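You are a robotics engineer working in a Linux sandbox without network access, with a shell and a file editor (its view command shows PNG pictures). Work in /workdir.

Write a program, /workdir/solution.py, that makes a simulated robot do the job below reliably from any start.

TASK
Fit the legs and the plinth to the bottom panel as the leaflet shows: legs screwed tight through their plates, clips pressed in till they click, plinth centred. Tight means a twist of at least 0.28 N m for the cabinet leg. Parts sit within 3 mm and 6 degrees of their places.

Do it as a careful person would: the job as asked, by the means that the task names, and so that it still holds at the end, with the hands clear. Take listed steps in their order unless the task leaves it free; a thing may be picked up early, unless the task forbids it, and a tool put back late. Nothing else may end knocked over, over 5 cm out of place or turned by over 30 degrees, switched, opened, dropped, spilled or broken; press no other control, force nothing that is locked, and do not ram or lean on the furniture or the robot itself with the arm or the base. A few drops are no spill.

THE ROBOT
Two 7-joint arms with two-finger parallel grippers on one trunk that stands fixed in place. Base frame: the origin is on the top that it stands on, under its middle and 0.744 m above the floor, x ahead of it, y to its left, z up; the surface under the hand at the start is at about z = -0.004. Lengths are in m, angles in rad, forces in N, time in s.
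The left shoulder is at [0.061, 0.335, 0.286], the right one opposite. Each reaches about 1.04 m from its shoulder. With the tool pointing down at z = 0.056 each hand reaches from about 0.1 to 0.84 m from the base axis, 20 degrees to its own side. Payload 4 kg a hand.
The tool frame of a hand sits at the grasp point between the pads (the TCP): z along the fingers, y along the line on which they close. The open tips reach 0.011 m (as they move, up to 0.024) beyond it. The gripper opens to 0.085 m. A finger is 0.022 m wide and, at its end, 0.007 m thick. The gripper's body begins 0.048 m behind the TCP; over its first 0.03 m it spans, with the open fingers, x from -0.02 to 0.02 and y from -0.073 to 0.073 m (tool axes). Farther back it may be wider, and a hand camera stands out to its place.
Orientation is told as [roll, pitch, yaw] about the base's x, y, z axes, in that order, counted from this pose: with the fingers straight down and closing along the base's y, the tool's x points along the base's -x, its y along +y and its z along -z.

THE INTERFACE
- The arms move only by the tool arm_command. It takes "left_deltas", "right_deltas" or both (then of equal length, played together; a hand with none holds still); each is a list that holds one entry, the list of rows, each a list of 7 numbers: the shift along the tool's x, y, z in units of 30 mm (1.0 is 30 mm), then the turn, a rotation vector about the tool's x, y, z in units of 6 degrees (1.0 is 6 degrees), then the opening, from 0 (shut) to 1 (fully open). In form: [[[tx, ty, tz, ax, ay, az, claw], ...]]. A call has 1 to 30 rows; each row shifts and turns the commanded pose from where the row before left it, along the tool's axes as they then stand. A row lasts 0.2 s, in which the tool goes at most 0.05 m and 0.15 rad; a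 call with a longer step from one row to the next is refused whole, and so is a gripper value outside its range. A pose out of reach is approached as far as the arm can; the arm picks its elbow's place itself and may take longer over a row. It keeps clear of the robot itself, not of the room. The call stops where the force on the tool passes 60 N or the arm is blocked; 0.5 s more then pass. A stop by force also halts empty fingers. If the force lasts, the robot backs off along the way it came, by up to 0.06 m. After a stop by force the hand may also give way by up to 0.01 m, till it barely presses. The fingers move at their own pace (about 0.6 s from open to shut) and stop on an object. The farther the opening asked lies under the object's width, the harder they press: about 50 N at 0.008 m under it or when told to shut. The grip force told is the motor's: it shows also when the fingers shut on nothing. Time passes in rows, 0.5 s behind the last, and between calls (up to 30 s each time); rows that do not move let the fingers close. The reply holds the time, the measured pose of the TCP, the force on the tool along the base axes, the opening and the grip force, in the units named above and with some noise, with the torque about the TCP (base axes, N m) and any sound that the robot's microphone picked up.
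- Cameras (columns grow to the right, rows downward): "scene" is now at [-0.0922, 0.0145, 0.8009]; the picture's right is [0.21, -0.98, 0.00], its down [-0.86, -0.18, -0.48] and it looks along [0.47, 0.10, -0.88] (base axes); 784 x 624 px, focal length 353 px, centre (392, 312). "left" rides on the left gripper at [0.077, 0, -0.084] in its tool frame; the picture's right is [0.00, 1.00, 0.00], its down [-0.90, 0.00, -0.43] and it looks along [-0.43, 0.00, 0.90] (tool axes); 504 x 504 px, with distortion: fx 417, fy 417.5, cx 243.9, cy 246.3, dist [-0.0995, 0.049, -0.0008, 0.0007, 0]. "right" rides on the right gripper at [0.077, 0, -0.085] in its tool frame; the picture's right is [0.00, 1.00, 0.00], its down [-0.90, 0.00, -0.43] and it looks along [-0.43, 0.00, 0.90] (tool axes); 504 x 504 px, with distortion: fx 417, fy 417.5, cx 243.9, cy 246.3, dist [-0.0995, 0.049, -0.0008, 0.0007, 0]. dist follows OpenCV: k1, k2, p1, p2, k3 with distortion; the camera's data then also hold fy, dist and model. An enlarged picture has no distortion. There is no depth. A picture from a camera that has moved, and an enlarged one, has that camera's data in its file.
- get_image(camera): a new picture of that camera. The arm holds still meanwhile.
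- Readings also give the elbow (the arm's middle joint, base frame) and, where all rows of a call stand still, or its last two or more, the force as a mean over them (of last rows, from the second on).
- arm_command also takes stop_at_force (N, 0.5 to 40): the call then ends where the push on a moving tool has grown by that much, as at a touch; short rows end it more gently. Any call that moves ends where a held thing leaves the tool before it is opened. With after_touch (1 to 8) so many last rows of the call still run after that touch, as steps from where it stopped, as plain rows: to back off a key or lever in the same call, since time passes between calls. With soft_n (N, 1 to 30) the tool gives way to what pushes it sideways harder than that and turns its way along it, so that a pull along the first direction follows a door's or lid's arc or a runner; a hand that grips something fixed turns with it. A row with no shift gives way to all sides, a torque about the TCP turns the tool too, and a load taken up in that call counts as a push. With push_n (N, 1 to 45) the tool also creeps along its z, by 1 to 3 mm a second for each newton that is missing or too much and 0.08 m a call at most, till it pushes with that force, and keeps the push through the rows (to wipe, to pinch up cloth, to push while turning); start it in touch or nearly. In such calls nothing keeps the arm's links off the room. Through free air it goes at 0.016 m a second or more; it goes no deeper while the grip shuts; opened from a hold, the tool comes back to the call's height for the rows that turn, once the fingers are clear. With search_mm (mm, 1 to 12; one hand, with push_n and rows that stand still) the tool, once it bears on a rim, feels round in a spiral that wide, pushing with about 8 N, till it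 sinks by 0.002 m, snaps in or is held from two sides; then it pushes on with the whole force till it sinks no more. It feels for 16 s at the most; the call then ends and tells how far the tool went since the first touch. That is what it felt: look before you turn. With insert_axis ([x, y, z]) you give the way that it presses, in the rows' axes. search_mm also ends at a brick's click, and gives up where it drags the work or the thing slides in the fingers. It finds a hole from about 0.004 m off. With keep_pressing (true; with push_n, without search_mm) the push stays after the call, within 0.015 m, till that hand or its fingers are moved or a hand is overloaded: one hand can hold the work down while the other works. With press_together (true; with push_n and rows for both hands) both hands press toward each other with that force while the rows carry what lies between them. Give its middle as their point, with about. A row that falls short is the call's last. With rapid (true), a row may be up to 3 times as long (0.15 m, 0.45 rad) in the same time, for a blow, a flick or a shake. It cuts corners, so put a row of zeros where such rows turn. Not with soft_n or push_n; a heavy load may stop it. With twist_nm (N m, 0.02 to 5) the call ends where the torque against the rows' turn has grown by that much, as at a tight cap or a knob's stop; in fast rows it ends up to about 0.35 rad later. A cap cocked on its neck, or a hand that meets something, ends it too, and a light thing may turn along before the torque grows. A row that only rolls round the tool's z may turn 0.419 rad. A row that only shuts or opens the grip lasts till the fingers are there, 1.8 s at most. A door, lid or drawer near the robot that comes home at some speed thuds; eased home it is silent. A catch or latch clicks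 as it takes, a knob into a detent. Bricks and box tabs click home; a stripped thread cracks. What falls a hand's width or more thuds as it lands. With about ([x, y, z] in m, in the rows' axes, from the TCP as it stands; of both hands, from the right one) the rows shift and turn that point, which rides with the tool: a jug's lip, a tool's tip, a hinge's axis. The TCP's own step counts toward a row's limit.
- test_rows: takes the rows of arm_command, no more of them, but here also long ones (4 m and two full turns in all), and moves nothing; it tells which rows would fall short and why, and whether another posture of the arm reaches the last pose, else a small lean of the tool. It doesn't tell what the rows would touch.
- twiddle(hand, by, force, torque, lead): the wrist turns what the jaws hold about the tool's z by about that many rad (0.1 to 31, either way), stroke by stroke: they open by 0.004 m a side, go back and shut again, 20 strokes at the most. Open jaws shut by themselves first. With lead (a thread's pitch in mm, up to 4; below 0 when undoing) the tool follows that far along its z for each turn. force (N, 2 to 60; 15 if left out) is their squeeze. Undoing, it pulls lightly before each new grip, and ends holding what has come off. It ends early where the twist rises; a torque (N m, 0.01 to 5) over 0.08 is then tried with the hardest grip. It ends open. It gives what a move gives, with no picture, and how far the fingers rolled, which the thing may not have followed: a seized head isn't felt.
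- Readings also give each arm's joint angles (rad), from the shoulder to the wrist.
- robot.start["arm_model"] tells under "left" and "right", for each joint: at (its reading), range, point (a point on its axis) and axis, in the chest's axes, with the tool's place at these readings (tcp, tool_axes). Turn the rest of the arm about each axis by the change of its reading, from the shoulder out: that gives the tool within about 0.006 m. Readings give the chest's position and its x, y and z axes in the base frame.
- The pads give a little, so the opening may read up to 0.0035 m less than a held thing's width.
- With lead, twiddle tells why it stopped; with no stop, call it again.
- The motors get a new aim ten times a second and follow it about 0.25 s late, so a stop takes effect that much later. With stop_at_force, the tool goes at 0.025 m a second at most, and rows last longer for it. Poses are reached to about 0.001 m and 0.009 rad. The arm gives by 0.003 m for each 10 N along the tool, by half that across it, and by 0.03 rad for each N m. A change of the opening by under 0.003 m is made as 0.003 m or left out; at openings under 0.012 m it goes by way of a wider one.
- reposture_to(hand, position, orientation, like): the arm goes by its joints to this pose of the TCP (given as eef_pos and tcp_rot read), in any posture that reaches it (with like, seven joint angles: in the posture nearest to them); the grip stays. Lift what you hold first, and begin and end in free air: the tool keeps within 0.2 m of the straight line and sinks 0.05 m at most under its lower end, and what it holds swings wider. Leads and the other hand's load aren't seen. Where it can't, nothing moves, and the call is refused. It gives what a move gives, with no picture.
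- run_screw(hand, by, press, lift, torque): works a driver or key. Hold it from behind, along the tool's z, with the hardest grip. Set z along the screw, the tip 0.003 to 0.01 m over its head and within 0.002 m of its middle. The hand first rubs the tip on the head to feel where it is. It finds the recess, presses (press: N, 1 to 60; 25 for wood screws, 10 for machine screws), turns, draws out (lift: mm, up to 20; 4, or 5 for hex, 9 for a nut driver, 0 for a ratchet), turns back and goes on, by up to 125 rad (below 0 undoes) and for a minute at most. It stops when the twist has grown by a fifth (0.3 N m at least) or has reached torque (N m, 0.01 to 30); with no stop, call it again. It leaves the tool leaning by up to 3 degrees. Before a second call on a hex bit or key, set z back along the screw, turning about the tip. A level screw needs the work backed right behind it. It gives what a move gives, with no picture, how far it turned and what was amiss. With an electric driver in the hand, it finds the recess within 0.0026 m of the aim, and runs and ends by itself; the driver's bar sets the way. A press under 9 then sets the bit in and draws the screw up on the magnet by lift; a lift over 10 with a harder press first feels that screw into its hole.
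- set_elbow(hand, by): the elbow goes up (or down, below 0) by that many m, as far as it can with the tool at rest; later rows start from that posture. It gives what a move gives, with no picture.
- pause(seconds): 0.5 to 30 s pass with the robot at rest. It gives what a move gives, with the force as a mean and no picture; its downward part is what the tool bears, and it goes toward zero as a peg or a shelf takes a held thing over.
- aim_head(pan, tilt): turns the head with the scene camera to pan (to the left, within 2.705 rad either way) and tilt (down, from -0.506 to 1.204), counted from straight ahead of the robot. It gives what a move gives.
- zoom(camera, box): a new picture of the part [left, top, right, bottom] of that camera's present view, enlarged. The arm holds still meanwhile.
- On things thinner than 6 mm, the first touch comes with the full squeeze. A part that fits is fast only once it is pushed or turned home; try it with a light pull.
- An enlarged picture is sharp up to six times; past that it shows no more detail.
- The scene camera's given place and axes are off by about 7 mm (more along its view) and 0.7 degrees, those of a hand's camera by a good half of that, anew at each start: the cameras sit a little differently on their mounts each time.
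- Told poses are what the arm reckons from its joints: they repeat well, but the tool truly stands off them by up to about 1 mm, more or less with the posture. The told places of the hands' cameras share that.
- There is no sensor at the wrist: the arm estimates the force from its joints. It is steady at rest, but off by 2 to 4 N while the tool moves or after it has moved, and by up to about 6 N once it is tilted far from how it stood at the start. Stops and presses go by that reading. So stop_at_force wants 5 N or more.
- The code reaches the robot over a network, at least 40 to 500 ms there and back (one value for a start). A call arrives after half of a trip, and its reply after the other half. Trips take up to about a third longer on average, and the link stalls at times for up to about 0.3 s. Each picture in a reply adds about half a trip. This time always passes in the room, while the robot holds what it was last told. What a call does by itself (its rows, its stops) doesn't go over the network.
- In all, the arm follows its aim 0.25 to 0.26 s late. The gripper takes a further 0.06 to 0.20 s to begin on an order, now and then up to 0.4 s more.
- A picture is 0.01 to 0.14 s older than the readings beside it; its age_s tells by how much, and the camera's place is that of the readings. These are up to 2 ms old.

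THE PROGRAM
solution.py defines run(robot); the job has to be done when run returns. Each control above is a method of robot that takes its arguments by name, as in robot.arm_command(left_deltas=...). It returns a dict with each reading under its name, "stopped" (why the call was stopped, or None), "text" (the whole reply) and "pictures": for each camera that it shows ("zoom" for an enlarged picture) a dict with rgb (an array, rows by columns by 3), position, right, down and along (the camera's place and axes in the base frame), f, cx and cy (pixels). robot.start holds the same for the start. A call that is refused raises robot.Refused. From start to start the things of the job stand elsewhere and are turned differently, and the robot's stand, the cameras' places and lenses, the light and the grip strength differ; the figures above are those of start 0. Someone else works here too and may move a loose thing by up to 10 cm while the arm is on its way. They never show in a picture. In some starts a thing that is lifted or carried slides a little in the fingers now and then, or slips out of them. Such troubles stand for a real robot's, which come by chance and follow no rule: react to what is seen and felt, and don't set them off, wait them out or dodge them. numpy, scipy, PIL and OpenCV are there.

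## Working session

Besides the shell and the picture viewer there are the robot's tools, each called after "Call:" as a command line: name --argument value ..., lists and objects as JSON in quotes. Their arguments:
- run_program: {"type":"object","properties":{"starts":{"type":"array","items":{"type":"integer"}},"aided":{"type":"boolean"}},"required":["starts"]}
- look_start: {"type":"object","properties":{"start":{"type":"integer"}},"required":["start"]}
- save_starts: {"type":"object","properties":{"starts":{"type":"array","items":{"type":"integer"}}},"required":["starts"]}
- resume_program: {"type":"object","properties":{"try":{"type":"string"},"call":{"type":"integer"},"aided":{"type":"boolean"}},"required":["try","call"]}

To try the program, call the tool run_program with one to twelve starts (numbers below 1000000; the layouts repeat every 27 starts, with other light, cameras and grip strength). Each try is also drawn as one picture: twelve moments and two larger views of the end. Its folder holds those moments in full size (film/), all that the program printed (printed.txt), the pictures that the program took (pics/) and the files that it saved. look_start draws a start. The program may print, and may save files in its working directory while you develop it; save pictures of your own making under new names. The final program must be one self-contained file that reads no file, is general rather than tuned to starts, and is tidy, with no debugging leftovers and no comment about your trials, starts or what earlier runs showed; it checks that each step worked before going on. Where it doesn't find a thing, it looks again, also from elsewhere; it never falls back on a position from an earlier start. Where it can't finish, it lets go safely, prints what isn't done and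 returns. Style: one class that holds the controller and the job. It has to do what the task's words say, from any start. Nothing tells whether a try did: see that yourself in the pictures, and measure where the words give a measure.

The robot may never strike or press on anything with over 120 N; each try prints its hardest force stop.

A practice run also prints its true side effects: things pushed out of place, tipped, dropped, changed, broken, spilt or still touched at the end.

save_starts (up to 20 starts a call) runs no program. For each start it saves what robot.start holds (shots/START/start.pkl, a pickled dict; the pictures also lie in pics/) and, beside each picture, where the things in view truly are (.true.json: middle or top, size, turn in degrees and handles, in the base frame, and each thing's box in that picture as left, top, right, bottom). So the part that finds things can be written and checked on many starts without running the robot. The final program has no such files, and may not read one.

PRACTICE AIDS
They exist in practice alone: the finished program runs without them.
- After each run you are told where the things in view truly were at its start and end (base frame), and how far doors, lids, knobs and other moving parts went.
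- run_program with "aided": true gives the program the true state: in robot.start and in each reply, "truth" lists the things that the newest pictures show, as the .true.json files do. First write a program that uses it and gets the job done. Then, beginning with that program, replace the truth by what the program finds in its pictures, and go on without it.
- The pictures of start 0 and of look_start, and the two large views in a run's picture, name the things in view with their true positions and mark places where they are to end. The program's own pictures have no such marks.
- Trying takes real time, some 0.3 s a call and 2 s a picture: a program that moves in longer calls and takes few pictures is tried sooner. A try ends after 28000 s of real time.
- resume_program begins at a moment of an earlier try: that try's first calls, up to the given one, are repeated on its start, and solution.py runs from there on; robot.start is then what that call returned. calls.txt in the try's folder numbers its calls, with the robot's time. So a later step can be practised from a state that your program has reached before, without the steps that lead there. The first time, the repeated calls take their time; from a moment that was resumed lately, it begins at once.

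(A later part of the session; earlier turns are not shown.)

```bash
cd /workdir && wc -l src/*.py && cat build.sh && cat src/n_job.py
```

```text
    66 src/a_geom.py
   127 src/b_shapes.py
   165 src/c_vision.py
   164 src/d_room.py
   107 src/e_arm.py
   263 src/f_find.py
    94 src/g_grasps.py
   381 src/m_robot.py
   748 src/n_job.py
  2115 total
#!/bin/bash
# usage: build.sh [extra dev files...]
cd /workdir; cat src/*.py "$@" > solution.py; python3 -m py_compile solution.py

    # ------------------------------------------------------------ what lies where

    def loose(self, kind):
        return [thing for thing in self.things if thing.kind == kind and thing.seat is None]

    def seated(self, kind):
        return [thing for thing in self.things if thing.kind == kind and thing.seat is not None]

    def free_seats(self, kind):
        taken = [place_of(thing.seat) for thing in self.seated(kind)]
        return np.array([seat for seat in SEATS[kind] if all(length(place_of(seat) - at) > 0.04 for at in taken)])

    def forget(self, thing):
        self.things = [other for other in self.things if other is not thing]

    def move_panel(self, pose):
        self.panel.pose, self.top = pose, pose[2, 3] - 0.016
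        for thing in self.things:
            if thing.seat is not None:
                thing.pose = pose @ thing.seat

    def take_stock(self):
        """Survey the bench: the big things, the height of everything else, and the small parts."""
        start = self.first["scene"]
        scans = list(self.survey(back_project(start, start.centre, 0), 0.62, 0.52))
        views = [view for scan in scans for view in scan]
        points = np.vstack([scan_points(scan, self.bench) for scan in scans])
        self.panel = find_board("panel", np.eye(4), views, points, self.bench, np.median(points[:, 2]) - 0.003, [])
        self.things = [self.panel]
        self.move_panel(face_panel(self.panel.pose, views))
        for kind, tilts in (("plinth", [0]), ("plate holder", [0]), ("leg holder", [0, np.pi / 2])):
            thing = max((find_board(kind, lying, views, points, self.bench, self.top, self.things)
                         for lying in turn(X, tilts)), key=lambda thing: thing.merit)
            if thing.merit > 0.55:
                self.things.append(thing)
        self.things += [make_thing("rest", plinth.pose) for plinth in self.loose("plinth")]
        self.heights = height_map(points - self.top * Z, self.bench, self.things)
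        for scan in scans:
            self.note_parts(scan)
        self.heights = height_map(points - self.top * Z, self.bench, self.things)

    def note_parts(self, views):
        """Add the small parts that a scan shows; of two in one place the better fit stays."""
        middles = cells_round(-9 * (X + Y), 9 * (X + Y))[1]
        depth, along = middles @ self.bench.way[:2], (middles - self.panel.pose[:2, 3]) @ self.bench.along[:2]
        outside = (depth < self.bench.front + 0.01) | (depth > self.bench.back - 0.02) | (np.abs(along) > 0.7)
        known = [thing for thing in self.things if thing.kind not in RESTING or thing.merit > 0.75]
        for part in find_parts([*map(prepared, views)], known, np.maximum(self.heights, 0.01 * outside), self.top):
            if abs((middle(part) - middle(self.panel)) @ self.bench.along) > 0.56:
                part.merit *= 0.7
            if part.merit < 0.75 and any(length(middle(part) - spot) < 0.025 for spot in self.mirages):
                continue
            rivals = [thing for thing in self.things if thing.kind in RESTING and length(middle(thing) - middle(part)) < 0.028]
            if all(rival.merit < part.merit and rival.seat is None for rival in rivals):
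                for rival in rivals:
                    self.forget(rival)
                self.things.append(part)

    def without_others(self, views, thing):
        """The views, blind where the other parts hide the thing."""
        others = [other for other in self.things if other.kind in SEATS and other.merit > 0.75]
        others += [make_thing(held.kind, self.tool(hand) @ held.pose) for hand, held in self.held.items() if held]
        views = [SimpleNamespace(**{**vars(view), "blind": view.blind.copy()}) for view in views]
        edge = apply(thing.pose, SHAPES[thing.kind].edge[::3])
        for view, other in itertools.product(views, others):
            to_other, shape = inverse(other.pose), SHAPES[other.kind]
            if (length(middle(other) - middle(thing)) > 0.001
                    and crossed(shape.solids, apply(to_other, edge), place_of(to_other @ view.pose)).any()
                    and (thing.kind not in ("leg", "plinth") or middle(other)[2] > middle(thing)[2] - 0.015)):
                view.blind |= silhouette(view, shape, other.pose, 0.002)
        return views

    def inspect(self, part):
        """Look at a loose part from close by. If it is no longer there, look round and raise."""
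        self.map_obstacles()
        if part.kind == "plinth":
            views = self.scan(middle(part), 0.36)
            pose, share = fit_pose(SHAPES["plinth"], part.pose, views, (6, 4, 3, 2, 1.5, 1), slack_in(part.pose, *LEVEL))
            seen = make_thing("plinth", pose, share, share)
        else:
            views = self.scan(middle(part), 0.25)
            maps = [*map(prepared, views)]
            seen = polish(max(part_near((part.kind,), middle(part), maps, self.top, 6), fit_part(part.kind, part.pose, maps),
                              key=lambda thing: thing.merit), maps)
        log('seen', seen.kind, show(seen.pose), '%.2f %.2f' % (seen.share, seen.merit), 'moved', (middle(seen) - middle(part)) * 1e3)
        if seen.share < 0.33 or seen.merit < 0.55:
            self.forget(part)
            self.mirages.append(middle(part))
            self.note_parts(self.scan(middle(part), 0.42))
            raise RuntimeError(f"the {part.kind} is not where it was")
        pose = rolled_level(seen.pose) if part.kind == "leg" else seen.pose
        sunk = self.top - 0.002 - apply(pose, SHAPES[part.kind].corners)[:, 2].min()
        part.pose, part.merit = shift(max(sunk, 0) * Z) @ pose, max(seen.merit, 0.8)
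        for seat in np.vstack(shift(PROUD[part.kind] * Z) @ self.free_seats(part.kind)[:, None] @ SAME_WAYS[part.kind]):
            off = inverse(self.panel.pose @ seat) @ pose
            if length(place_of(off)) < 0.004 and length(turn_of(off)) < 0.15:
                part.seat, part.pose = seat, self.panel.pose @ seat
        for other in self.loose(part.kind):
            if other is not part and length(middle(other) - middle(part)) < 0.018:
                self.forget(other)
        self.note_parts(views)

    def search(self, kind):
        """Go over the bench again, from lower down, till a part of that kind turns up."""
        self.map_obstacles()
        for views in self.survey(middle(self.panel), 0.66, 0.42):
            self.note_parts(views)
            if any(part.merit > 0.7 for part in self.loose(kind)):
                return
        if not self.loose(kind):
            raise RuntimeError(f"no further {kind} is to be seen")

    def locate_panel(self, views, slack=SLIDING):
        guess = self.panel.pose
        pose, self.panel.share = fit_pose(SHAPES["panel"], guess, self.without_others(views, self.panel),
                                          (6, 4, 3, 2, 1.2, 0.8, 0.8), slack_in(guess, *slack))
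        log('panel', show(inverse(guess) @ pose), '%.2f' % self.panel.share)
        if self.panel.share < PANEL_SHARE:
            raise RuntimeError("the panel is not where it was")
        self.move_panel(pose)

    def view_panel(self):
        """Scan the panel and measure where it lies, seeking it from higher up if it has been moved."""
        self.map_obstacles()
        views = self.scan(middle(self.panel) + 0.03 * Z, 0.36)
        try:
            self.locate_panel(views, LEVEL)
        except RuntimeError:
            views = self.scan(middle(self.panel), 0.55)
            found = find_board("panel", np.eye(4), views, scan_points(views, self.bench), self.bench, self.top, [])
            self.move_panel(max(found.pose @ turn(Z, [0, np.pi]), key=lambda pose: pose[:3, 0] @ self.panel.pose[:3, 0]))
            self.map_obstacles()
            views = self.scan(middle(self.panel) + 0.03 * Z, 0.36)
            self.locate_panel(views, LEVEL)
        return views

    def review(self, kind):
        """See that the parts of a kind stand in their seats; any that does not counts as loose again."""
        views = self.view_panel()
        for part in self.seated(kind):
            pose, share = refit(kind, part.pose, SHOVES, self.without_others(views, part), SLIDING)
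            off = inverse(part.pose) @ pose
            log('review', kind, show(off), '%.2f' % share)
            if not part.fast and (share < 0.25 or length(place_of(off)[int(kind == "plinth"):]) > 0.005):
                part.seat = None
            elif kind == "plinth":
                pose, share = fit_ends(pose, self.without_others(views, part))
                log('ends', show(inverse(part.pose) @ pose), '%.2f' % share)
                if share < 0.4:
                    raise RuntimeError("the ends of the plinth are not to be seen")
                part.pose, part.seat = pose, inverse(self.panel.pose) @ pose
        if len(self.free_seats(kind)):
            raise RuntimeError(f"a {kind} is not in its seat")
        self.reviewed.add(kind)

    # ------------------------------------------------------------ planning grasps

    def grasp_costs(self, hand, poses, grasps, allowed=True, play=0.007, margin=0.004):
        """For each part pose (..., 4, 4) and each grasp: its cost, and the posture that hovers over it."""
        tools = poses[..., None, :, :] @ grasps.pose
        costs, postures = np.full(tools.shape[:-2], np.inf), np.zeros(tools.shape[:-2] + (7,))
        gap = np.full(costs.shape, -1.0)
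        near = length(place_of(tools, -0.31 * Z) - self.arm[hand].points[1])
        fine = allowed & (tools[..., 2, 2] < -0.3) & (np.abs(tools[..., 2, 1]) < 0.53) & (near < 0.74) & (near > 0.23)
        for width in np.unique(grasps.width):
            some = fine & (grasps.width == width)
            if some.any():
                balls = gripping_balls(width, play)
                balls[:, 3] += margin * (balls[:, 3] > 0.01)
                gap[some] = self.hand_gap(balls, tools[some])
        fine = gap > 0
        if fine.any():
            postures[fine], costs[fine] = self.best_posture(hand, np.stack([lifted(tools[fine], HOVER), tools[fine]], 1))
        return costs + 250 * (0.005 - gap).clip(0) + 2 * np.abs(tools[..., 2, 1]), postures

    def grasp_table(self, kind, poses, allowed, play):
        """The least cost, over the part's ways round, by pose, hand and grasp."""
        poses = poses[:, None] @ SAME_WAYS[kind]
        return np.stack([self.grasp_costs(hand, poses, GRASPS[kind], allowed, play)[0].min(1) for hand in HANDS], 1)

    def bench_spots(self, step):
        """Places on the bench before the robot, well inside its edges."""
        spots = grid(0.7, 1.0, 0, step=step) + 0.4 * X
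        depth = spots @ self.bench.way
        return spots[(depth > self.bench.front + 0.14) & (depth < self.bench.back - 0.12) & (length(spots) > 0.17)]

    def staging_poses(self, part):
        """Poses in which the part could be laid down on free places of the bench."""
        if part.kind == "plinth":
            return part.home[None]
        spots = self.bench_spots(0.02)
        spots = spots[(np.abs((spots - middle(self.panel)) @ self.bench.along) < 0.47) & (spots[:, 0] > 0.08)]
        room = np.minimum(self.field[cell_of(spots)][:, 0] * 1e-3, self.field[cell_of(spots)][:, 12] * 6e-4)
        reach = np.array([(np.abs(length(spots - arm.points[0] * [1, 1, 0]) - 0.48) - 0.1).clip(0) for arm in self.arm.values()])
        chosen = []
        for strain in (reach.max(0), reach.max(0), reach[0], reach[1]):
            score = room.clip(0, 0.1) - 0.3 * strain - 0.02 * length(spots - place_of(self.panel.pose)) - (room < 0.055)
            for spot in chosen:
                score -= length(spots - spot) < 0.12
            chosen.append(spots[score.argmax()])
        shape = SHAPES[part.kind]
        lying = RESTING[part.kind][0] @ shift(-middle_of(shape))
        lying = shift((self.top - apply(lying, shape.corners)[:, 2].min()) * Z) @ lying
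        return np.array([shift(spot) @ turn(Z, yaw) @ lying for spot in chosen for yaw in np.arange(12) * np.pi / 6])

    def seating_costs(self, kind):
        """By hand and grasp, the cost of putting a part straight into a free seat."""
        return self.grasp_table(kind, self.panel.pose @ self.free_seats(kind), GRASPS[kind].final, 0.003).min(0)

    def look_ahead(self, part):
        """What it costs to seat the part, with new grips on the way: from each hand's grasps, and from where it may be laid."""
        stages, grasps, held = self.staging_poses(part), GRASPS[part.kind], self.seating_costs(part.kind)
        handling = self.grasp_table(part.kind, stages, True, 0.007)
        for _ in range(3):
            laid = (handling + held + grasps.cost).min((1, 2)) + 4
            passed = (passing_table(part.kind) + (held + grasps.cost)[::-1, None]).min(2)
            held = np.minimum(np.minimum(held, passed), (handling + laid[:, None, None]).min(0))
        return SimpleNamespace(held=held, stages=stages, laid=laid)

    def plan_pick(self, part):
        """The way to take the part that costs least, with all that follows till it is seated."""
        self.map_obstacles(part)
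        grasps, ways, part.home, part.ahead = GRASPS[part.kind], SAME_WAYS[part.kind], part.pose, None

        def cheapest(onward, limit):
            best = None
            for (play, vector, extra), (h, hand) in itertools.product(APPROACHES, enumerate(HANDS)):
                if extra + (onward[h] + grasps.cost).min() >= limit:
                    continue
                turned = askew(grasps, vector)
                costs, over = self.grasp_costs(hand, part.pose @ ways, turned, onward[h] < limit, play)
                costs += grasps.cost + self.effort(hand, over) + extra + onward[h]
                i, g = np.unravel_index(costs.argmin(), costs.shape)
                if costs[i, g] < limit:
                    limit = costs[i, g]
                    best = SimpleNamespace(hand=hand, grasp=turned.pose[g], settled=grasps.pose[g], width=grasps.width[g],
                                           final=grasps.final[g], same=ways[i], play=play, over=over[i, g])
                    best.note = (hand, '%.1f of %.1f' % (limit - onward[h, g], limit), 'w%.0f' % (grasps.width[g] * 1e3), vector, show(grasps.pose[g] @ FINGERS_DOWN))  # DEV
            return best

        plan = cheapest(self.seating_costs(part.kind), 5)
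        if plan is None:
            part.ahead = self.look_ahead(part)
            plan = cheapest(part.ahead.held, np.inf)
        if plan is None:
            raise RuntimeError(f"no way to take the {part.kind} to a seat")
        log('pick plan', *plan.note)
< truncated lines 263-462 >
...fit(held.kind, part.pose, nudges, views, NEARLY)
        if share < min(0.7, held.share - 0.04):
            wide = refit(held.kind, part.pose, tool @ SLIDES @ inverse(tool), views, NEARLY)
            pose, share = wide if wide[1] > share + 0.03 else (pose, share)
        log('in hand', show(inverse(part.pose) @ pose), '%.2f' % share)
        held.pose, held.share = inverse(tool) @ pose if share > HELD_SHARE else held.pose, share

    def arrive(self, hand, posture):
        """Carry the held part to a posture and see that it still lies in the fingers as it did."""
        before = self.held[hand].pose
        self.go(hand, posture)
        self.see_held(hand)
        slide = self.held[hand].pose @ inverse(before)
        if length(place_of(slide)) > 0.003 or length(turn_of(slide)) > 0.07:
            raise RuntimeError(f"the {self.held[hand].kind} has slid in the fingers")

    def insert(self, plan):
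        """Lower the held part into its seat. Where it meets the rim, lift it and try a little aside."""
        hand, held, seat = plan.hand, self.held[plan.hand], inverse(self.panel.pose) @ plan.goal
        self.arrive(hand, plan.over)
        if held.kind == "plinth":
            self.glide(hand, shift(0.03 * self.panel.pose[:3, 1] + 0.03 * Z) @ self.tool(hand))
        self.locate_panel([self.look(hand)])
        clicks, over = self.clicks, shift((DEPTH[held.kind] + 0.005) * Z)
        for miss in MISSES[held.kind]:
            goal = self.panel.pose @ seat @ miss @ inverse(held.pose)
            if held.kind == "plinth":
                self.glide(hand, shift((self.tool(hand) - goal)[2, 3] * Z) @ goal)
            self.glide(hand, over @ goal, 0.015)
            self.glide(hand, over @ goal)
            bias = self.force(hand)
            self.line(hand, shift((PROUD[held.kind] - 0.006) * Z) @ goal, 0.0015, stop_at_force=7)
            log('SHORT', (place_of(self.tool(hand)) - place_of(goal)) * 1e3)
            self.see_held(hand)
            off = inverse(self.panel.pose @ seat) @ self.tool(hand) @ held.pose
            log('off', show(off))
            if off[2, 3] < PROUD[held.kind] + 0.33 * DEPTH[held.kind] and off[2, 2] > np.cos(0.08):
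                if held.kind == "clip":
                    self.push_home(hand, bias, clicks)
                self.release(hand)
                held.seat, held.tries = shift(PROUD[held.kind] * Z) @ seat, 0
                held.fast = held.kind == "clip" and self.clicks > clicks
                self.move_panel(self.panel.pose)
                return
            self.glide(hand, shift((over[2, 3] - off[2, 3]) * Z) @ self.tool(hand), 0.01)
            self.see_held(hand)
        held.final, self.panel.share = held.kind == "plinth", 0
        raise RuntimeError(f"the {held.kind} does not go in")

    def set_down(self, plan):
        self.arrive(plan.hand, plan.over)
        goal = plan.goal @ inverse(self.held[plan.hand].pose)
        self.glide(plan.hand, shift(0.03 * Z) @ goal, 0.015)
        self.line(plan.hand, shift(-0.002 * Z) @ goal, 0.003, stop_at_force=6)
        self.release(plan.hand)

    def hand_over(self, plan):
        """Pass the held part, in the air, to the other hand."""
        taker, giver = plan.hand, other_hand(plan.hand)
        self.grip(taker, plan.width + 0.014)
        self.arrive(giver, plan.offer)
        if not self.travel(taker, plan.over):
            raise RuntimeError(f"no clear way for the {taker} arm")
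        self.see_held(giver)
        held, back = self.held[giver], shift(-HOVER * Z)
        goal = self.tool(giver) @ held.pose @ plan.settled
        self.glide(taker, goal @ shift(-0.035 * Z))
        try:
            self.line(taker, goal, 0.004, stop_at_force=7)
            log('short of the part', show(inverse(goal) @ self.tool(taker)))
            if length(place_of(goal) - place_of(self.tool(taker))) > 0.004:
                raise RuntimeError("the hands did not meet")
            self.take_hold(plan)
        except RuntimeError:
            self.grip(taker, plan.width + 0.014)
            self.glide(taker, self.tool(taker) @ back, 0.02)
            raise
        self.grip(giver, self.gap(giver) + 0.012)
        self.note_held(held, plan)
        self.glide(giver, self.tool(giver) @ back, 0.02)

    def release(self, hand):
        self.grip(hand, self.gap(hand) + 0.007)
        held, self.held[hand] = self.held[hand], None
        if held:
            held.pose = self.tool(hand) @ held.pose
            self.things.append(held)
        self.glide(hand, lifted(self.tool(hand), HOVER), 0.02)

    def deliver(self, hand):
        """Take the held part one move nearer to a seat: into it, on to the bench or into the other hand."""
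        held = self.held[hand]
        self.see_held(hand)
        self.map_obstacles()
        unseen = 20 * (held.share < HELD_SHARE)
        seating = self.plan_placing(hand, self.panel.pose @ self.free_seats(held.kind), unseen if held.final else np.inf)
        if seating.cost < 5:
            return self.insert(seating)
        held.ahead = held.ahead or self.look_ahead(held)
        laying = self.plan_placing(hand, held.ahead.stages, held.ahead.laid.clip(0, 50) + 50 * (held.kind == "plinth"))
        passing = self.plan_passing(hand, min(seating.cost, laying.cost) - unseen)
        log('deliver', seating.cost, laying.cost, passing and passing.cost)
        if passing and passing.cost < min(seating.cost, laying.cost) + 1.5:
            return self.hand_over(passing)
        if min(seating.cost, laying.cost) == np.inf:
            raise RuntimeError(f"no way on with the {held.kind}")
        return self.insert(seating) if seating.cost < laying.cost else self.set_down(laying)

    def shift_panel(self):
        """Slide the panel a little away from the robot, by a plate that sits in it."""
        self.panel.tries += 1
        move = self.plan_panel_shift()
        if move is None:
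            return
        plan = self.plan_touch(self.seated("plate"), GRASPS["plate"], 0.005, move)
        self.go(plan.hand, plan.over)
        self.reach_for(plan.part, plan)
        self.take_hold(plan)
        start = self.tool(plan.hand)
        self.line(plan.hand, move @ start, 0.004, stop_at_force=18)
        self.move_panel(shift(place_of(self.tool(plan.hand) - move @ start) * [1, 1, 0]) @ move @ self.panel.pose)
        self.panel.share = 0
        self.release(plan.hand)
        self.view_panel()

    # ------------------------------------------------------------ making fast

    def tighten(self, leg):
        """Screw the leg in, stroke by stroke, while the other hand keeps the panel from turning."""
        stroke, hold = self.plan_tightening(leg)
        hand = stroke.hand
        self.make_room(hold.hand, np.vstack(self.moving_balls(hand, stroke.over[None], self.load_balls(hand))))
        self.go(hand, stroke.over)
        if not self.travel(hold.hand, hold.over):
            raise RuntimeError(f"no clear way for the {hold.hand} arm")
        self.reach_for(hold.part, hold)
        self.take_hold(hold)
        self.reach_for(leg, stroke)
        start, stops = self.tool(hand), 0

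        def rolled():
            return -turn_of(self.tool(hand) @ inverse(start))[2]

        def about_leg(tool, angle, lead=0.0):
            return tool @ inverse(stroke.grasp) @ shift(-lead * angle * Z) @ turn(Z, -angle) @ stroke.grasp

        def roll_to(angle, pace, lead, **options):
            steps = np.linspace(0, angle - rolled(), int(abs(angle - rolled()) / pace) + 2)[1:]
            return self.follow(hand, [about_leg(self.tool(hand), step, lead) for step in steps], **options)

        while stops < (2 if leg.turned > THREAD_TURN - 1.5 else 4):
            if leg.turned > THREAD_TURN + 12:
                leg.turned = THREAD_TURN
                raise RuntimeError("the leg does not get tight")
            roll_to(-stroke.arc, 0.14, 0)
            if length(place_of(about_leg(start, -stroke.arc) - self.tool(hand))) > 0.0015:
                self.glide(hand, about_leg(start, -stroke.arc))
            self.take_hold(stroke)
            pace = 0.025 if stops else 0.05 if leg.turned + 2 * stroke.arc > THREAD_TURN - 1.5 else 0.14
            before = rolled()
            stopped = roll_to(stroke.arc, pace, 0.0006, twist_nm=TIGHT)
            leg.turned += rolled() - before
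            stops = (stops + 1 if rolled() - before < 0.5 else 1) if stopped else 0
            log('stroke', leg.turned, stops, (place_of(self.tool(hand)) - place_of(start)) * 1e3, self.force(hand), self.force(hold.hand))
            if stopped and "torque" not in stopped:
                raise RuntimeError(stopped)
            self.grip(hand, stroke.width + 2 * stroke.play)
        leg.seat, leg.fast = shift(-PROUD["leg"] * Z) @ leg.seat, True
        roll_to(0, 0.14, 0)
        self.glide(hand, lifted(self.tool(hand), HOVER))
        self.release(hold.hand)

    def push_home(self, hand, bias, clicks):
        """Press straight down, harder and harder, till there is a further click or the full force is reached."""
        for _ in range(14):
            force = self.force(hand) - bias
            if self.clicks > clicks or force[2] > FULL_PUSH:
                return
            step = 0.0003 * force * [1, 1, 0] - min(0.0035, 0.0004 * (FULL_PUSH + 3 - force[2])) * Z
            if self.follow(hand, shift([step / 2, step]) @ self.tool(hand)):
                return

    def press(self, clip):
        """Press the clip home with the tips of the shut fingers. One that bears the full force twice is home already."""
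        plan = self.plan_touch([clip], PRESSES, 0)
        hand, clicks = plan.hand, self.clicks
        self.go(hand, plan.over)
        self.reach_for(clip, plan)
        bias = self.force(hand)
        self.line(hand, shift(-0.007 * Z) @ self.tool(hand), 0.0015, stop_at_force=6)
        self.push_home(hand, bias, clicks)
        clip.pressed += (self.force(hand) - bias)[2] > FULL_PUSH - 3
        clip.fast = self.clicks > clicks or clip.pressed > 1
        self.glide(hand, shift(HOVER * Z) @ self.tool(hand), 0.02)
        if not clip.fast:
            self.reviewed.discard("clip")
            raise RuntimeError("the clip did not click")

    def centre(self, plinth):
        """Slide the plinth along in its clips, unless it is centred."""
        plinth.fast = abs(plinth.seat[0, 3]) < min(0.0007 + 0.0003 * plinth.tries, 0.0025)
        if plinth.fast:
            return
        plan = self.plan_touch([plinth], GRASPS["plinth"], 0.005)
        self.go(plan.hand, plan.over)
        self.reach_for(plinth, plan)
        self.reviewed.discard("plinth")
        self.take_hold(plan)
        along = shift(-plinth.seat[0, 3] * self.panel.pose[:3, 0])
        self.glide(plan.hand, shift(0.003 * Z) @ along @ self.tool(plan.hand), 0.002)
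        plinth.seat = shift(-plinth.seat[0, 3] * X) @ plinth.seat
        self.line(plan.hand, shift(-0.006 * Z) @ self.tool(plan.hand), 0.0015, stop_at_force=7)
        self.release(plan.hand)

    # ------------------------------------------------------------ the whole job

    def begin(self):
        if self.bench is None:
            for hand in HANDS:
                self.calibrate(hand)
            self.find_wall()
        for hand in HANDS:
            self.glide(hand, shift(max(0.36 - self.tool(hand)[2, 3], 0) * Z) @ self.tool(hand))
        self.take_stock()
        self.view_panel()
        self.panel.home = self.panel.pose
        self.reviewed.add("panel")

    def undone(self):
        """The kinds of parts, in the leaflet's order, that are not all fast yet."""
        return [kind for kind, seats in SEATS.items() if sum(part.fast for part in self.seated(kind)) < len(seats)]

    def advance(self, kind):
        """Do the next thing that the leaflet's step for that kind still needs."""
        if "panel" not in self.reviewed:
            self.begin()
        elif any(self.held.values()):
            self.deliver("left" if self.held["left"] else "right")
        elif self.seated("plate") and self.panel.tries < 3 and self.working_room(self.panel.pose) < CRAMPED:
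            self.shift_panel()
        elif len(self.free_seats(kind)):
            self.pick(kind)
        elif kind not in self.reviewed:
            self.review(kind)
        else:
            part = min((part for part in self.seated(kind) if not part.fast), key=lambda part: part.tries)
            part.tries += 1
            if kind == "plate":
                part.fast = True
            else:
                {"leg": self.tighten, "clip": self.press, "plinth": self.centre}[kind](part)

    def recover(self):
        """After a mishap: note what has slipped out, lift the hands, and find the panel if it is in doubt."""
        for hand, held in self.held.items():
            low = self.tool(hand)[2, 3] < self.top + 0.11
            if held:
                self.grip(hand, 0)
            if held and self.gap(hand) < 0.004:
                held.pose, held.tries, self.held[hand] = self.tool(hand) @ held.pose, -9, None
                held.pose = shift((self.top + 0.015 - middle(held)[2]) * Z) @ held.pose
                self.things.append(held)
            if low and self.held[hand]:
                self.glide(hand, shift(0.05 * Z) @ self.tool(hand), 0.02)
            elif low:
                self.release(hand)
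        if "panel" in self.reviewed and self.panel.share < PANEL_SHARE:
            self.view_panel()

    def stand_clear(self):
        """Lay down what is still held and take both hands away from the work."""
        self.map_obstacles()
        for hand in HANDS:
            if self.held[hand]:
                plan = self.plan_placing(hand, self.staging_poses(self.held[hand]), 0)
                if plan.cost < np.inf:
                    self.travel(hand, plan.over)
                self.line(hand, shift((self.top - self.tool(hand)[2, 3]) * Z) @ self.tool(hand), 0.004, stop_at_force=6)
                self.release(hand)
            self.make_room(hand, np.array([[*middle(self.panel), 0.08]]))

    def work(self):
        most, idle, troubled = 0, 0, False
        while self.undone() and idle < 30:
            try:
                if troubled:
                    self.recover()
                checkpoint(self, self.undone()[0])
                troubled = False
                self.advance(self.undone()[0])
            except RuntimeError as error:
                print(f"Trying again: {error}")
                self.mishaps, troubled = self.mishaps + 1, True
            done = sum(1 + thing.fast for thing in self.things if thing.seat is not None)
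            most, idle, self.mishaps = (done, 0, 0) if done > most else (most, idle + 1, self.mishaps)
        try:
            self.recover()
            self.stand_clear()
        except RuntimeError as error:
            print(f"The hands could not be cleared: {error}")
        print("Not done: " + ", ".join(self.undone()) if self.undone() else "All parts are fitted.")
```

```bash
cd /workdir && sed -n 250,460p src/n_job.py
```

```text
    def plan_placing(self, hand, poses, extra):
        """Of the poses, each with its extra cost, the one that the held part is best brought to."""
        held, ways = self.held[hand], SAME_WAYS[self.held[hand].kind]
        grasp = SimpleNamespace(pose=inverse(held.pose)[None], width=np.array([self.gap(hand)]))
        costs, over = self.grasp_costs(hand, poses[:, None] @ ways, grasp, True, 0.003, 0.001)
        costs = (costs + self.effort(hand, over))[..., 0] + np.reshape(extra, (-1, 1))
        k, i = np.unravel_index(costs.argmin(), costs.shape)
        return SimpleNamespace(cost=costs[k, i], hand=hand, goal=poses[k] @ ways[i], over=over[k, i, 0], grasp=grasp.pose[0])

    def plan_meeting(self, giver, grasp, width):
        """The postures in which the hands best meet in the air, for the other to take the held part by that grasp."""
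        held, taker = self.held[giver], other_hand(giver)
        given, shoulders = inverse(held.pose), [self.arm[hand].points[0] * [1, 1, 0] for hand in (giver, taker)]
        across = unit(given[:3, 2] - grasp[:3, 2])
        aside = unit(np.cross(across, given[:3, 2] + 0.01 * given[:3, 0]))
        level = np.eye(4)
        level[:3, :3] = across, aside, np.cross(across, aside)
        spots = self.bench_spots(0.08)
        spots = spots[np.argsort(length(spots - 0.38 * X))[:20]]
        spots = np.vstack([spots + (self.top + height) * Z for height in (0.14, 0.22, 0.32)])
        yaw, pitch, roll = block((0, 0.6, -0.6), (0, 0.5, -0.5), (0, 0.6, -0.6, 1.2, -1.2)).T
        turns = turn(Z, heading(shoulders[1] - shoulders[0]) + yaw) @ turn(Y, pitch) @ turn(X, roll) @ level
        poses = (shift(spots)[:, None] @ turns @ shift(-place_of(grasp))).reshape(-1, 4, 4)
        costs, postures = 3 * poses[:, 2, 3], []
        stops = shift(np.outer([0, HOVER], -Z))
        for hand, path, balls in ((giver, given @ stops, self.load_balls(giver)), (taker, grasp @ stops[::-1], hand_balls(0.085))):
            over, cost = self.best_posture(hand, poses[:, None] @ path)
            costs += cost + self.effort(hand, over) + np.where(self.hand_gap(balls, poses @ path[0]) > 0.035, 0, np.inf)
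            postures.append(over)
        for k in np.argsort(costs)[:min(np.isfinite(costs).sum(), 30)]:
            ours = self.moving_balls(giver, postures[0][k][None], self.load_balls(giver))
            theirs = self.moving_balls(taker, postures[1][k][None], gripping_balls(width, 0.007))
            if ball_gap(ours, theirs[0])[0] > 0.024:
                return SimpleNamespace(cost=costs[k], hand=taker, settled=grasp, width=width,
                                       offer=postures[0][k], over=postures[1][k])
        return None

    def plan_passing(self, giver, limit):
        """The best hand-over of the held part, if there is one that costs less than the limit."""
        held, grasps = self.held[giver], GRASPS[self.held[giver].kind]
        costs = (passing_costs(held.kind, inverse(held.pose), self.gap(giver)) + grasps.cost + self.doubt()
                 + held.ahead.held[HANDS.index(other_hand(giver))])
        takers, options = SAME_WAYS[held.kind][:, None] @ grasps.pose, []
        while costs.min() < limit and len(options) < 2:
            i, g = np.unravel_index(costs.argmin(), costs.shape)
            plan = self.plan_meeting(giver, takers[i, g], grasps.width[g])
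            if plan:
                plan.cost, plan.final = plan.cost + costs[i, g], grasps.final[g]
                options.append(plan)
            costs[(takers[..., :3, :3] * takers[i, g, :3, :3]).sum((2, 3)) > 2.6] = np.inf
        return min(options, key=lambda option: option.cost, default=None)

    def plan_touch(self, parts, grasps, play, move=np.eye(4)):
        """The easiest of the grasps on one of the seated parts, which is then to stay or to make that move."""
        options = []
        for part, hand in itertools.product(parts, HANDS):
            self.map_obstacles(part)
            ways = SAME_WAYS[part.kind]
            costs, over = self.grasp_costs(hand, np.array([part.pose, move @ part.pose])[:, None] @ ways, grasps, True, play)
            costs = costs.mean(0) + grasps.cost + self.effort(hand, over[0])
            i, g = np.unravel_index(costs.argmin(), costs.shape)
            options.append(SimpleNamespace(cost=costs[i, g], hand=hand, part=part, grasp=grasps.pose[g],
                                           width=grasps.width[g], same=ways[i], play=play, over=over[0, i, g]))
        self.map_obstacles()
        if min(option.cost for option in options) == np.inf:
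            raise RuntimeError(f"the {parts[0].kind} is out of reach")
        return min(options, key=lambda option: option.cost)

    def working_room(self, panel):
        """For a pose of the panel, how far the clips' seats are from the nearest column of the robot."""
        columns = np.array([arm.points[0, :2] for arm in self.arm.values()] + [MAST_BALLS[0, :2]])
        return length(apply(panel, CLIP_SEATS)[..., None, :2] - columns).min((-1, -2))

    def plan_panel_shift(self):
        """A short slide of the panel over free bench that gives more room at the clips' seats, if there is one."""
        now, shape = self.panel.pose, SHAPES["panel"]
        steps = grid(0.0451, 0.0451, 0.0451, step=0.005)
        ways = np.array([now @ shift(share * steps * [1, 1, 0]) @ turn(Z, 5 * share * steps[:, 2]) for share in (0, 0.5, 1)])
        self.map_obstacles(self.panel, *self.seated("plate"))
        gaps = self.field[..., 0][cell_of(apply(ways, shape.edge[shape.edge[:, 2] < -0.015][::2]))]
        self.map_obstacles()
        free = (gaps >= gaps[0].clip(0, 12)).all((0, 2)) & (length(place_of(ways[2] - self.panel.home)) < 0.045)
        gain = self.working_room(ways[2]).clip(0, CRAMPED + 0.025) - self.working_room(now) - 0.2 * length(steps)
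        best = (gain * free).argmax()
        return ways[2, best] @ inverse(now) if gain[best] * free[best] > 0.006 else None

    def plan_tightening(self, leg):
        """One hand's strokes about the leg, and the other's hold on another leg, clear of each other."""
        ways, grasps, holds = SAME_WAYS["leg"], GRASPS["leg"], {hand: [] for hand in HANDS}
        balls = hand_balls(grasps.width[0] + 0.014)
        for other in self.seated("leg"):
            self.map_obstacles(other)
            for hand in HANDS if other is not leg else ():
                costs, over = self.grasp_costs(hand, other.pose @ ways, grasps, grasps.width == grasps.width[0])
                holds[hand] += [SimpleNamespace(cost=costs[i, g] + self.effort(hand, over[i, g]), hand=hand, part=other,
                                                grasp=grasps.pose[g], width=grasps.width[g], same=ways[i], play=0.007,
                                                over=over[i, g]) for i, g in np.argwhere(costs < 4)]
        self.map_obstacles(leg)
        options = []
        for hand, arc in itertools.product(HANDS, (1.2, 0.8, 0.45)):
            helps = holds[other_hand(hand)]
            if not helps:
                continue
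            helper = self.moving_balls(other_hand(hand), np.array([hold.over for hold in helps]), balls[balls[:, 3] > 0.01])
            helper = np.concatenate([helper, helper - [0, 0, HOVER, 0]], 1)
            middles = (leg.pose @ ways[:, None] @ TWISTS.pose).reshape(-1, 4, 4)
            swings = leg.pose @ turn(Z, arc * np.array([0, 0.5, 1, 0.5, 0, -0.5, -1])) @ inverse(leg.pose)
            paths = np.concatenate([lifted(middles, HOVER)[:, None], swings @ middles[:, None]], 1)
            over, costs = self.best_posture(hand, paths)
            gaps = self.hand_gap(balls, paths.reshape(-1, 4, 4)).reshape(len(paths), -1).min(1)
            costs += np.where(gaps > 0.008, 0, np.inf) + np.tile(TWISTS.cost, len(ways)) + 1.5 / arc + self.effort(hand, over)
            for k in np.argsort(costs)[:min(np.isfinite(costs).sum(), 40)]:
                if options and costs[k] > min(option[0] for option in options):
                    break
                postures = solve_posture(self.arm[hand], np.repeat(paths[k], 3, 0), np.tile([-0.3, 0, 0.3], len(paths[k])))[0]
                swept = np.vstack([*link_balls(forward(self.arm[hand], np.vstack([postures, over[k]]))[0]),
                                   *carried_balls(balls[balls[:, 3] > 0.01], paths[k])])
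                apart = ball_gap(helper, swept)
                total = np.array([hold.cost for hold in helps]) + np.where(apart > 0.025, 25 * (0.08 - apart).clip(0), np.inf)
                i, g = divmod(k, len(TWISTS.cost))
                stroke = SimpleNamespace(hand=hand, grasp=TWISTS.pose[g], width=TWISTS.width[g], same=ways[i], play=0.007,
                                         over=over[k], arc=arc)
                options.append((costs[k] + total.min(), stroke, helps[total.argmin()]))
        self.map_obstacles()
        cost, stroke, hold = min(options, key=lambda option: option[0], default=(np.inf, None, None))
        if cost == np.inf:
            raise RuntimeError("no way to hold the panel and turn the leg")
        log('twist %.1f' % cost, stroke.hand, stroke.arc, show(stroke.grasp @ FINGERS_DOWN), 'hold', show(hold.grasp @ FINGERS_DOWN), length(middle(hold.part) - middle(leg)))
        return stroke, hold

    # ------------------------------------------------------------ picking and placing

    def look_at(self, hand, kind, pose):
        """A close view of a part from a hand's camera."""
        corners = apply(pose, SHAPES[kind].corners)
        return self.look(hand, np.vstack(corners + 0.006 * np.vstack([np.eye(3), -np.eye(3)])[:, None]))

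    def reach_for(self, part, plan):
        """From the hover, see that the part is still there and lower the open fingers round it."""
        hand, pose, views = plan.hand, part.pose @ plan.same, []
        self.grip(hand, plan.width + 2 * plan.play)
        for height in (0.035, 0):
            views += self.without_others([self.look_at(hand, part.kind, pose)], part)
            pose, share = refit(part.kind, pose, SHOVES, views, SLIDING)
            log('before grasp', show(inverse(part.pose @ plan.same) @ pose), '%.2f' % share)
            if share < 0.3 - 0.03 * min(self.mishaps, 4):
                self.panel.share *= part.seat is None
                raise RuntimeError(f"the {part.kind} has been moved")
            if height:
                self.glide(hand, lifted(pose @ plan.grasp, height))
        goal = pose @ plan.grasp
        if self.line(hand, goal, 0.004, stop_at_force=9) and length(place_of(goal) - place_of(self.tool(hand))) > 0.004:
            raise RuntimeError(f"the fingers met something beside the {part.kind}")

    def take_hold(self, plan):
        self.grip(plan.hand, 0)
        if abs(self.gap(plan.hand) - plan.width) > 0.005:
            raise RuntimeError("the fingers did not close on the part")

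    def note_held(self, part, plan):
        part.pose, part.grasp, part.final, part.share = inverse(plan.settled), plan.settled, plan.final, 1.0
        self.held = {plan.hand: part, other_hand(plan.hand): None}

    def pick(self, kind):
        """Pick up a loose part of the kind, by a grasp from which it can be brought to a seat."""
        if not self.loose(kind):
            self.search(kind)
        part = max(self.loose(kind), key=lambda part: min(part.merit, 0.8) - 0.1 * part.tries
                   - 0.05 * length(middle(part) - middle(self.panel)))
        part.tries = max(part.tries, 0) + 1
        self.inspect(part)
        if part.seat is not None:
            return
        plan = self.plan_pick(part)
        self.map_obstacles()
        self.go(plan.hand, plan.over)
        self.reach_for(part, plan)
        self.take_hold(plan)
        self.forget(part)
        skin, up = apply(part.pose, SHAPES[kind].skin), 0.08 * Z
        self.note_held(part, plan)
        for leg in self.seated("leg"):
            away = min((skin - middle(leg)) * [1, 1, 0], key=length)
            if length(away) < 0.024:
                self.glide(plan.hand, shift(0.01 * unit(away) + 0.012 * Z) @ self.tool(plan.hand), 0.005)
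        self.glide(plan.hand, shift(up) @ self.tool(plan.hand), 0.02)

    def see_held(self, hand):
        """Measure how the part lies in the fingers; it may have slid, swivelled or rolled between the pads."""
        held, tool = self.held[hand], self.tool(hand)
        if self.gap(hand) < 0.004:
            raise RuntimeError(f"the {held.kind} has slipped out")
        part = make_thing(held.kind, tool @ shift(-place_of(held.pose @ held.grasp) * Y) @ held.pose)
        views = self.without_others([self.look_at(hand, held.kind, part.pose)], part)
        nudges = tool @ SLIPS @ inverse(tool)
        if held.kind == "plate":
            nudges = np.vstack([nudges, part.pose @ SPINS @ inverse(part.pose)])
        pose, share = refit(held.kind, part.pose, nudges, views, NEARLY)
        if share < min(0.7, held.share - 0.04):
            wide = refit(held.kind, part.pose, tool @ SLIDES @ inverse(tool), views, NEARLY)
            pose, share = wide if wide[1] > share + 0.03 else (pose, share)
        log('in hand', show(inverse(part.pose) @ pose), '%.2f' % share)
        held.pose, held.share = inverse(tool) @ pose if share > HELD_SHARE else held.pose, share

    def arrive(self, hand, posture):
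        """Carry the held part to a posture and see that it still lies in the fingers as it did."""
        before = self.held[hand].pose
        self.go(hand, posture)
        self.see_held(hand)
        slide = self.held[hand].pose @ inverse(before)
```

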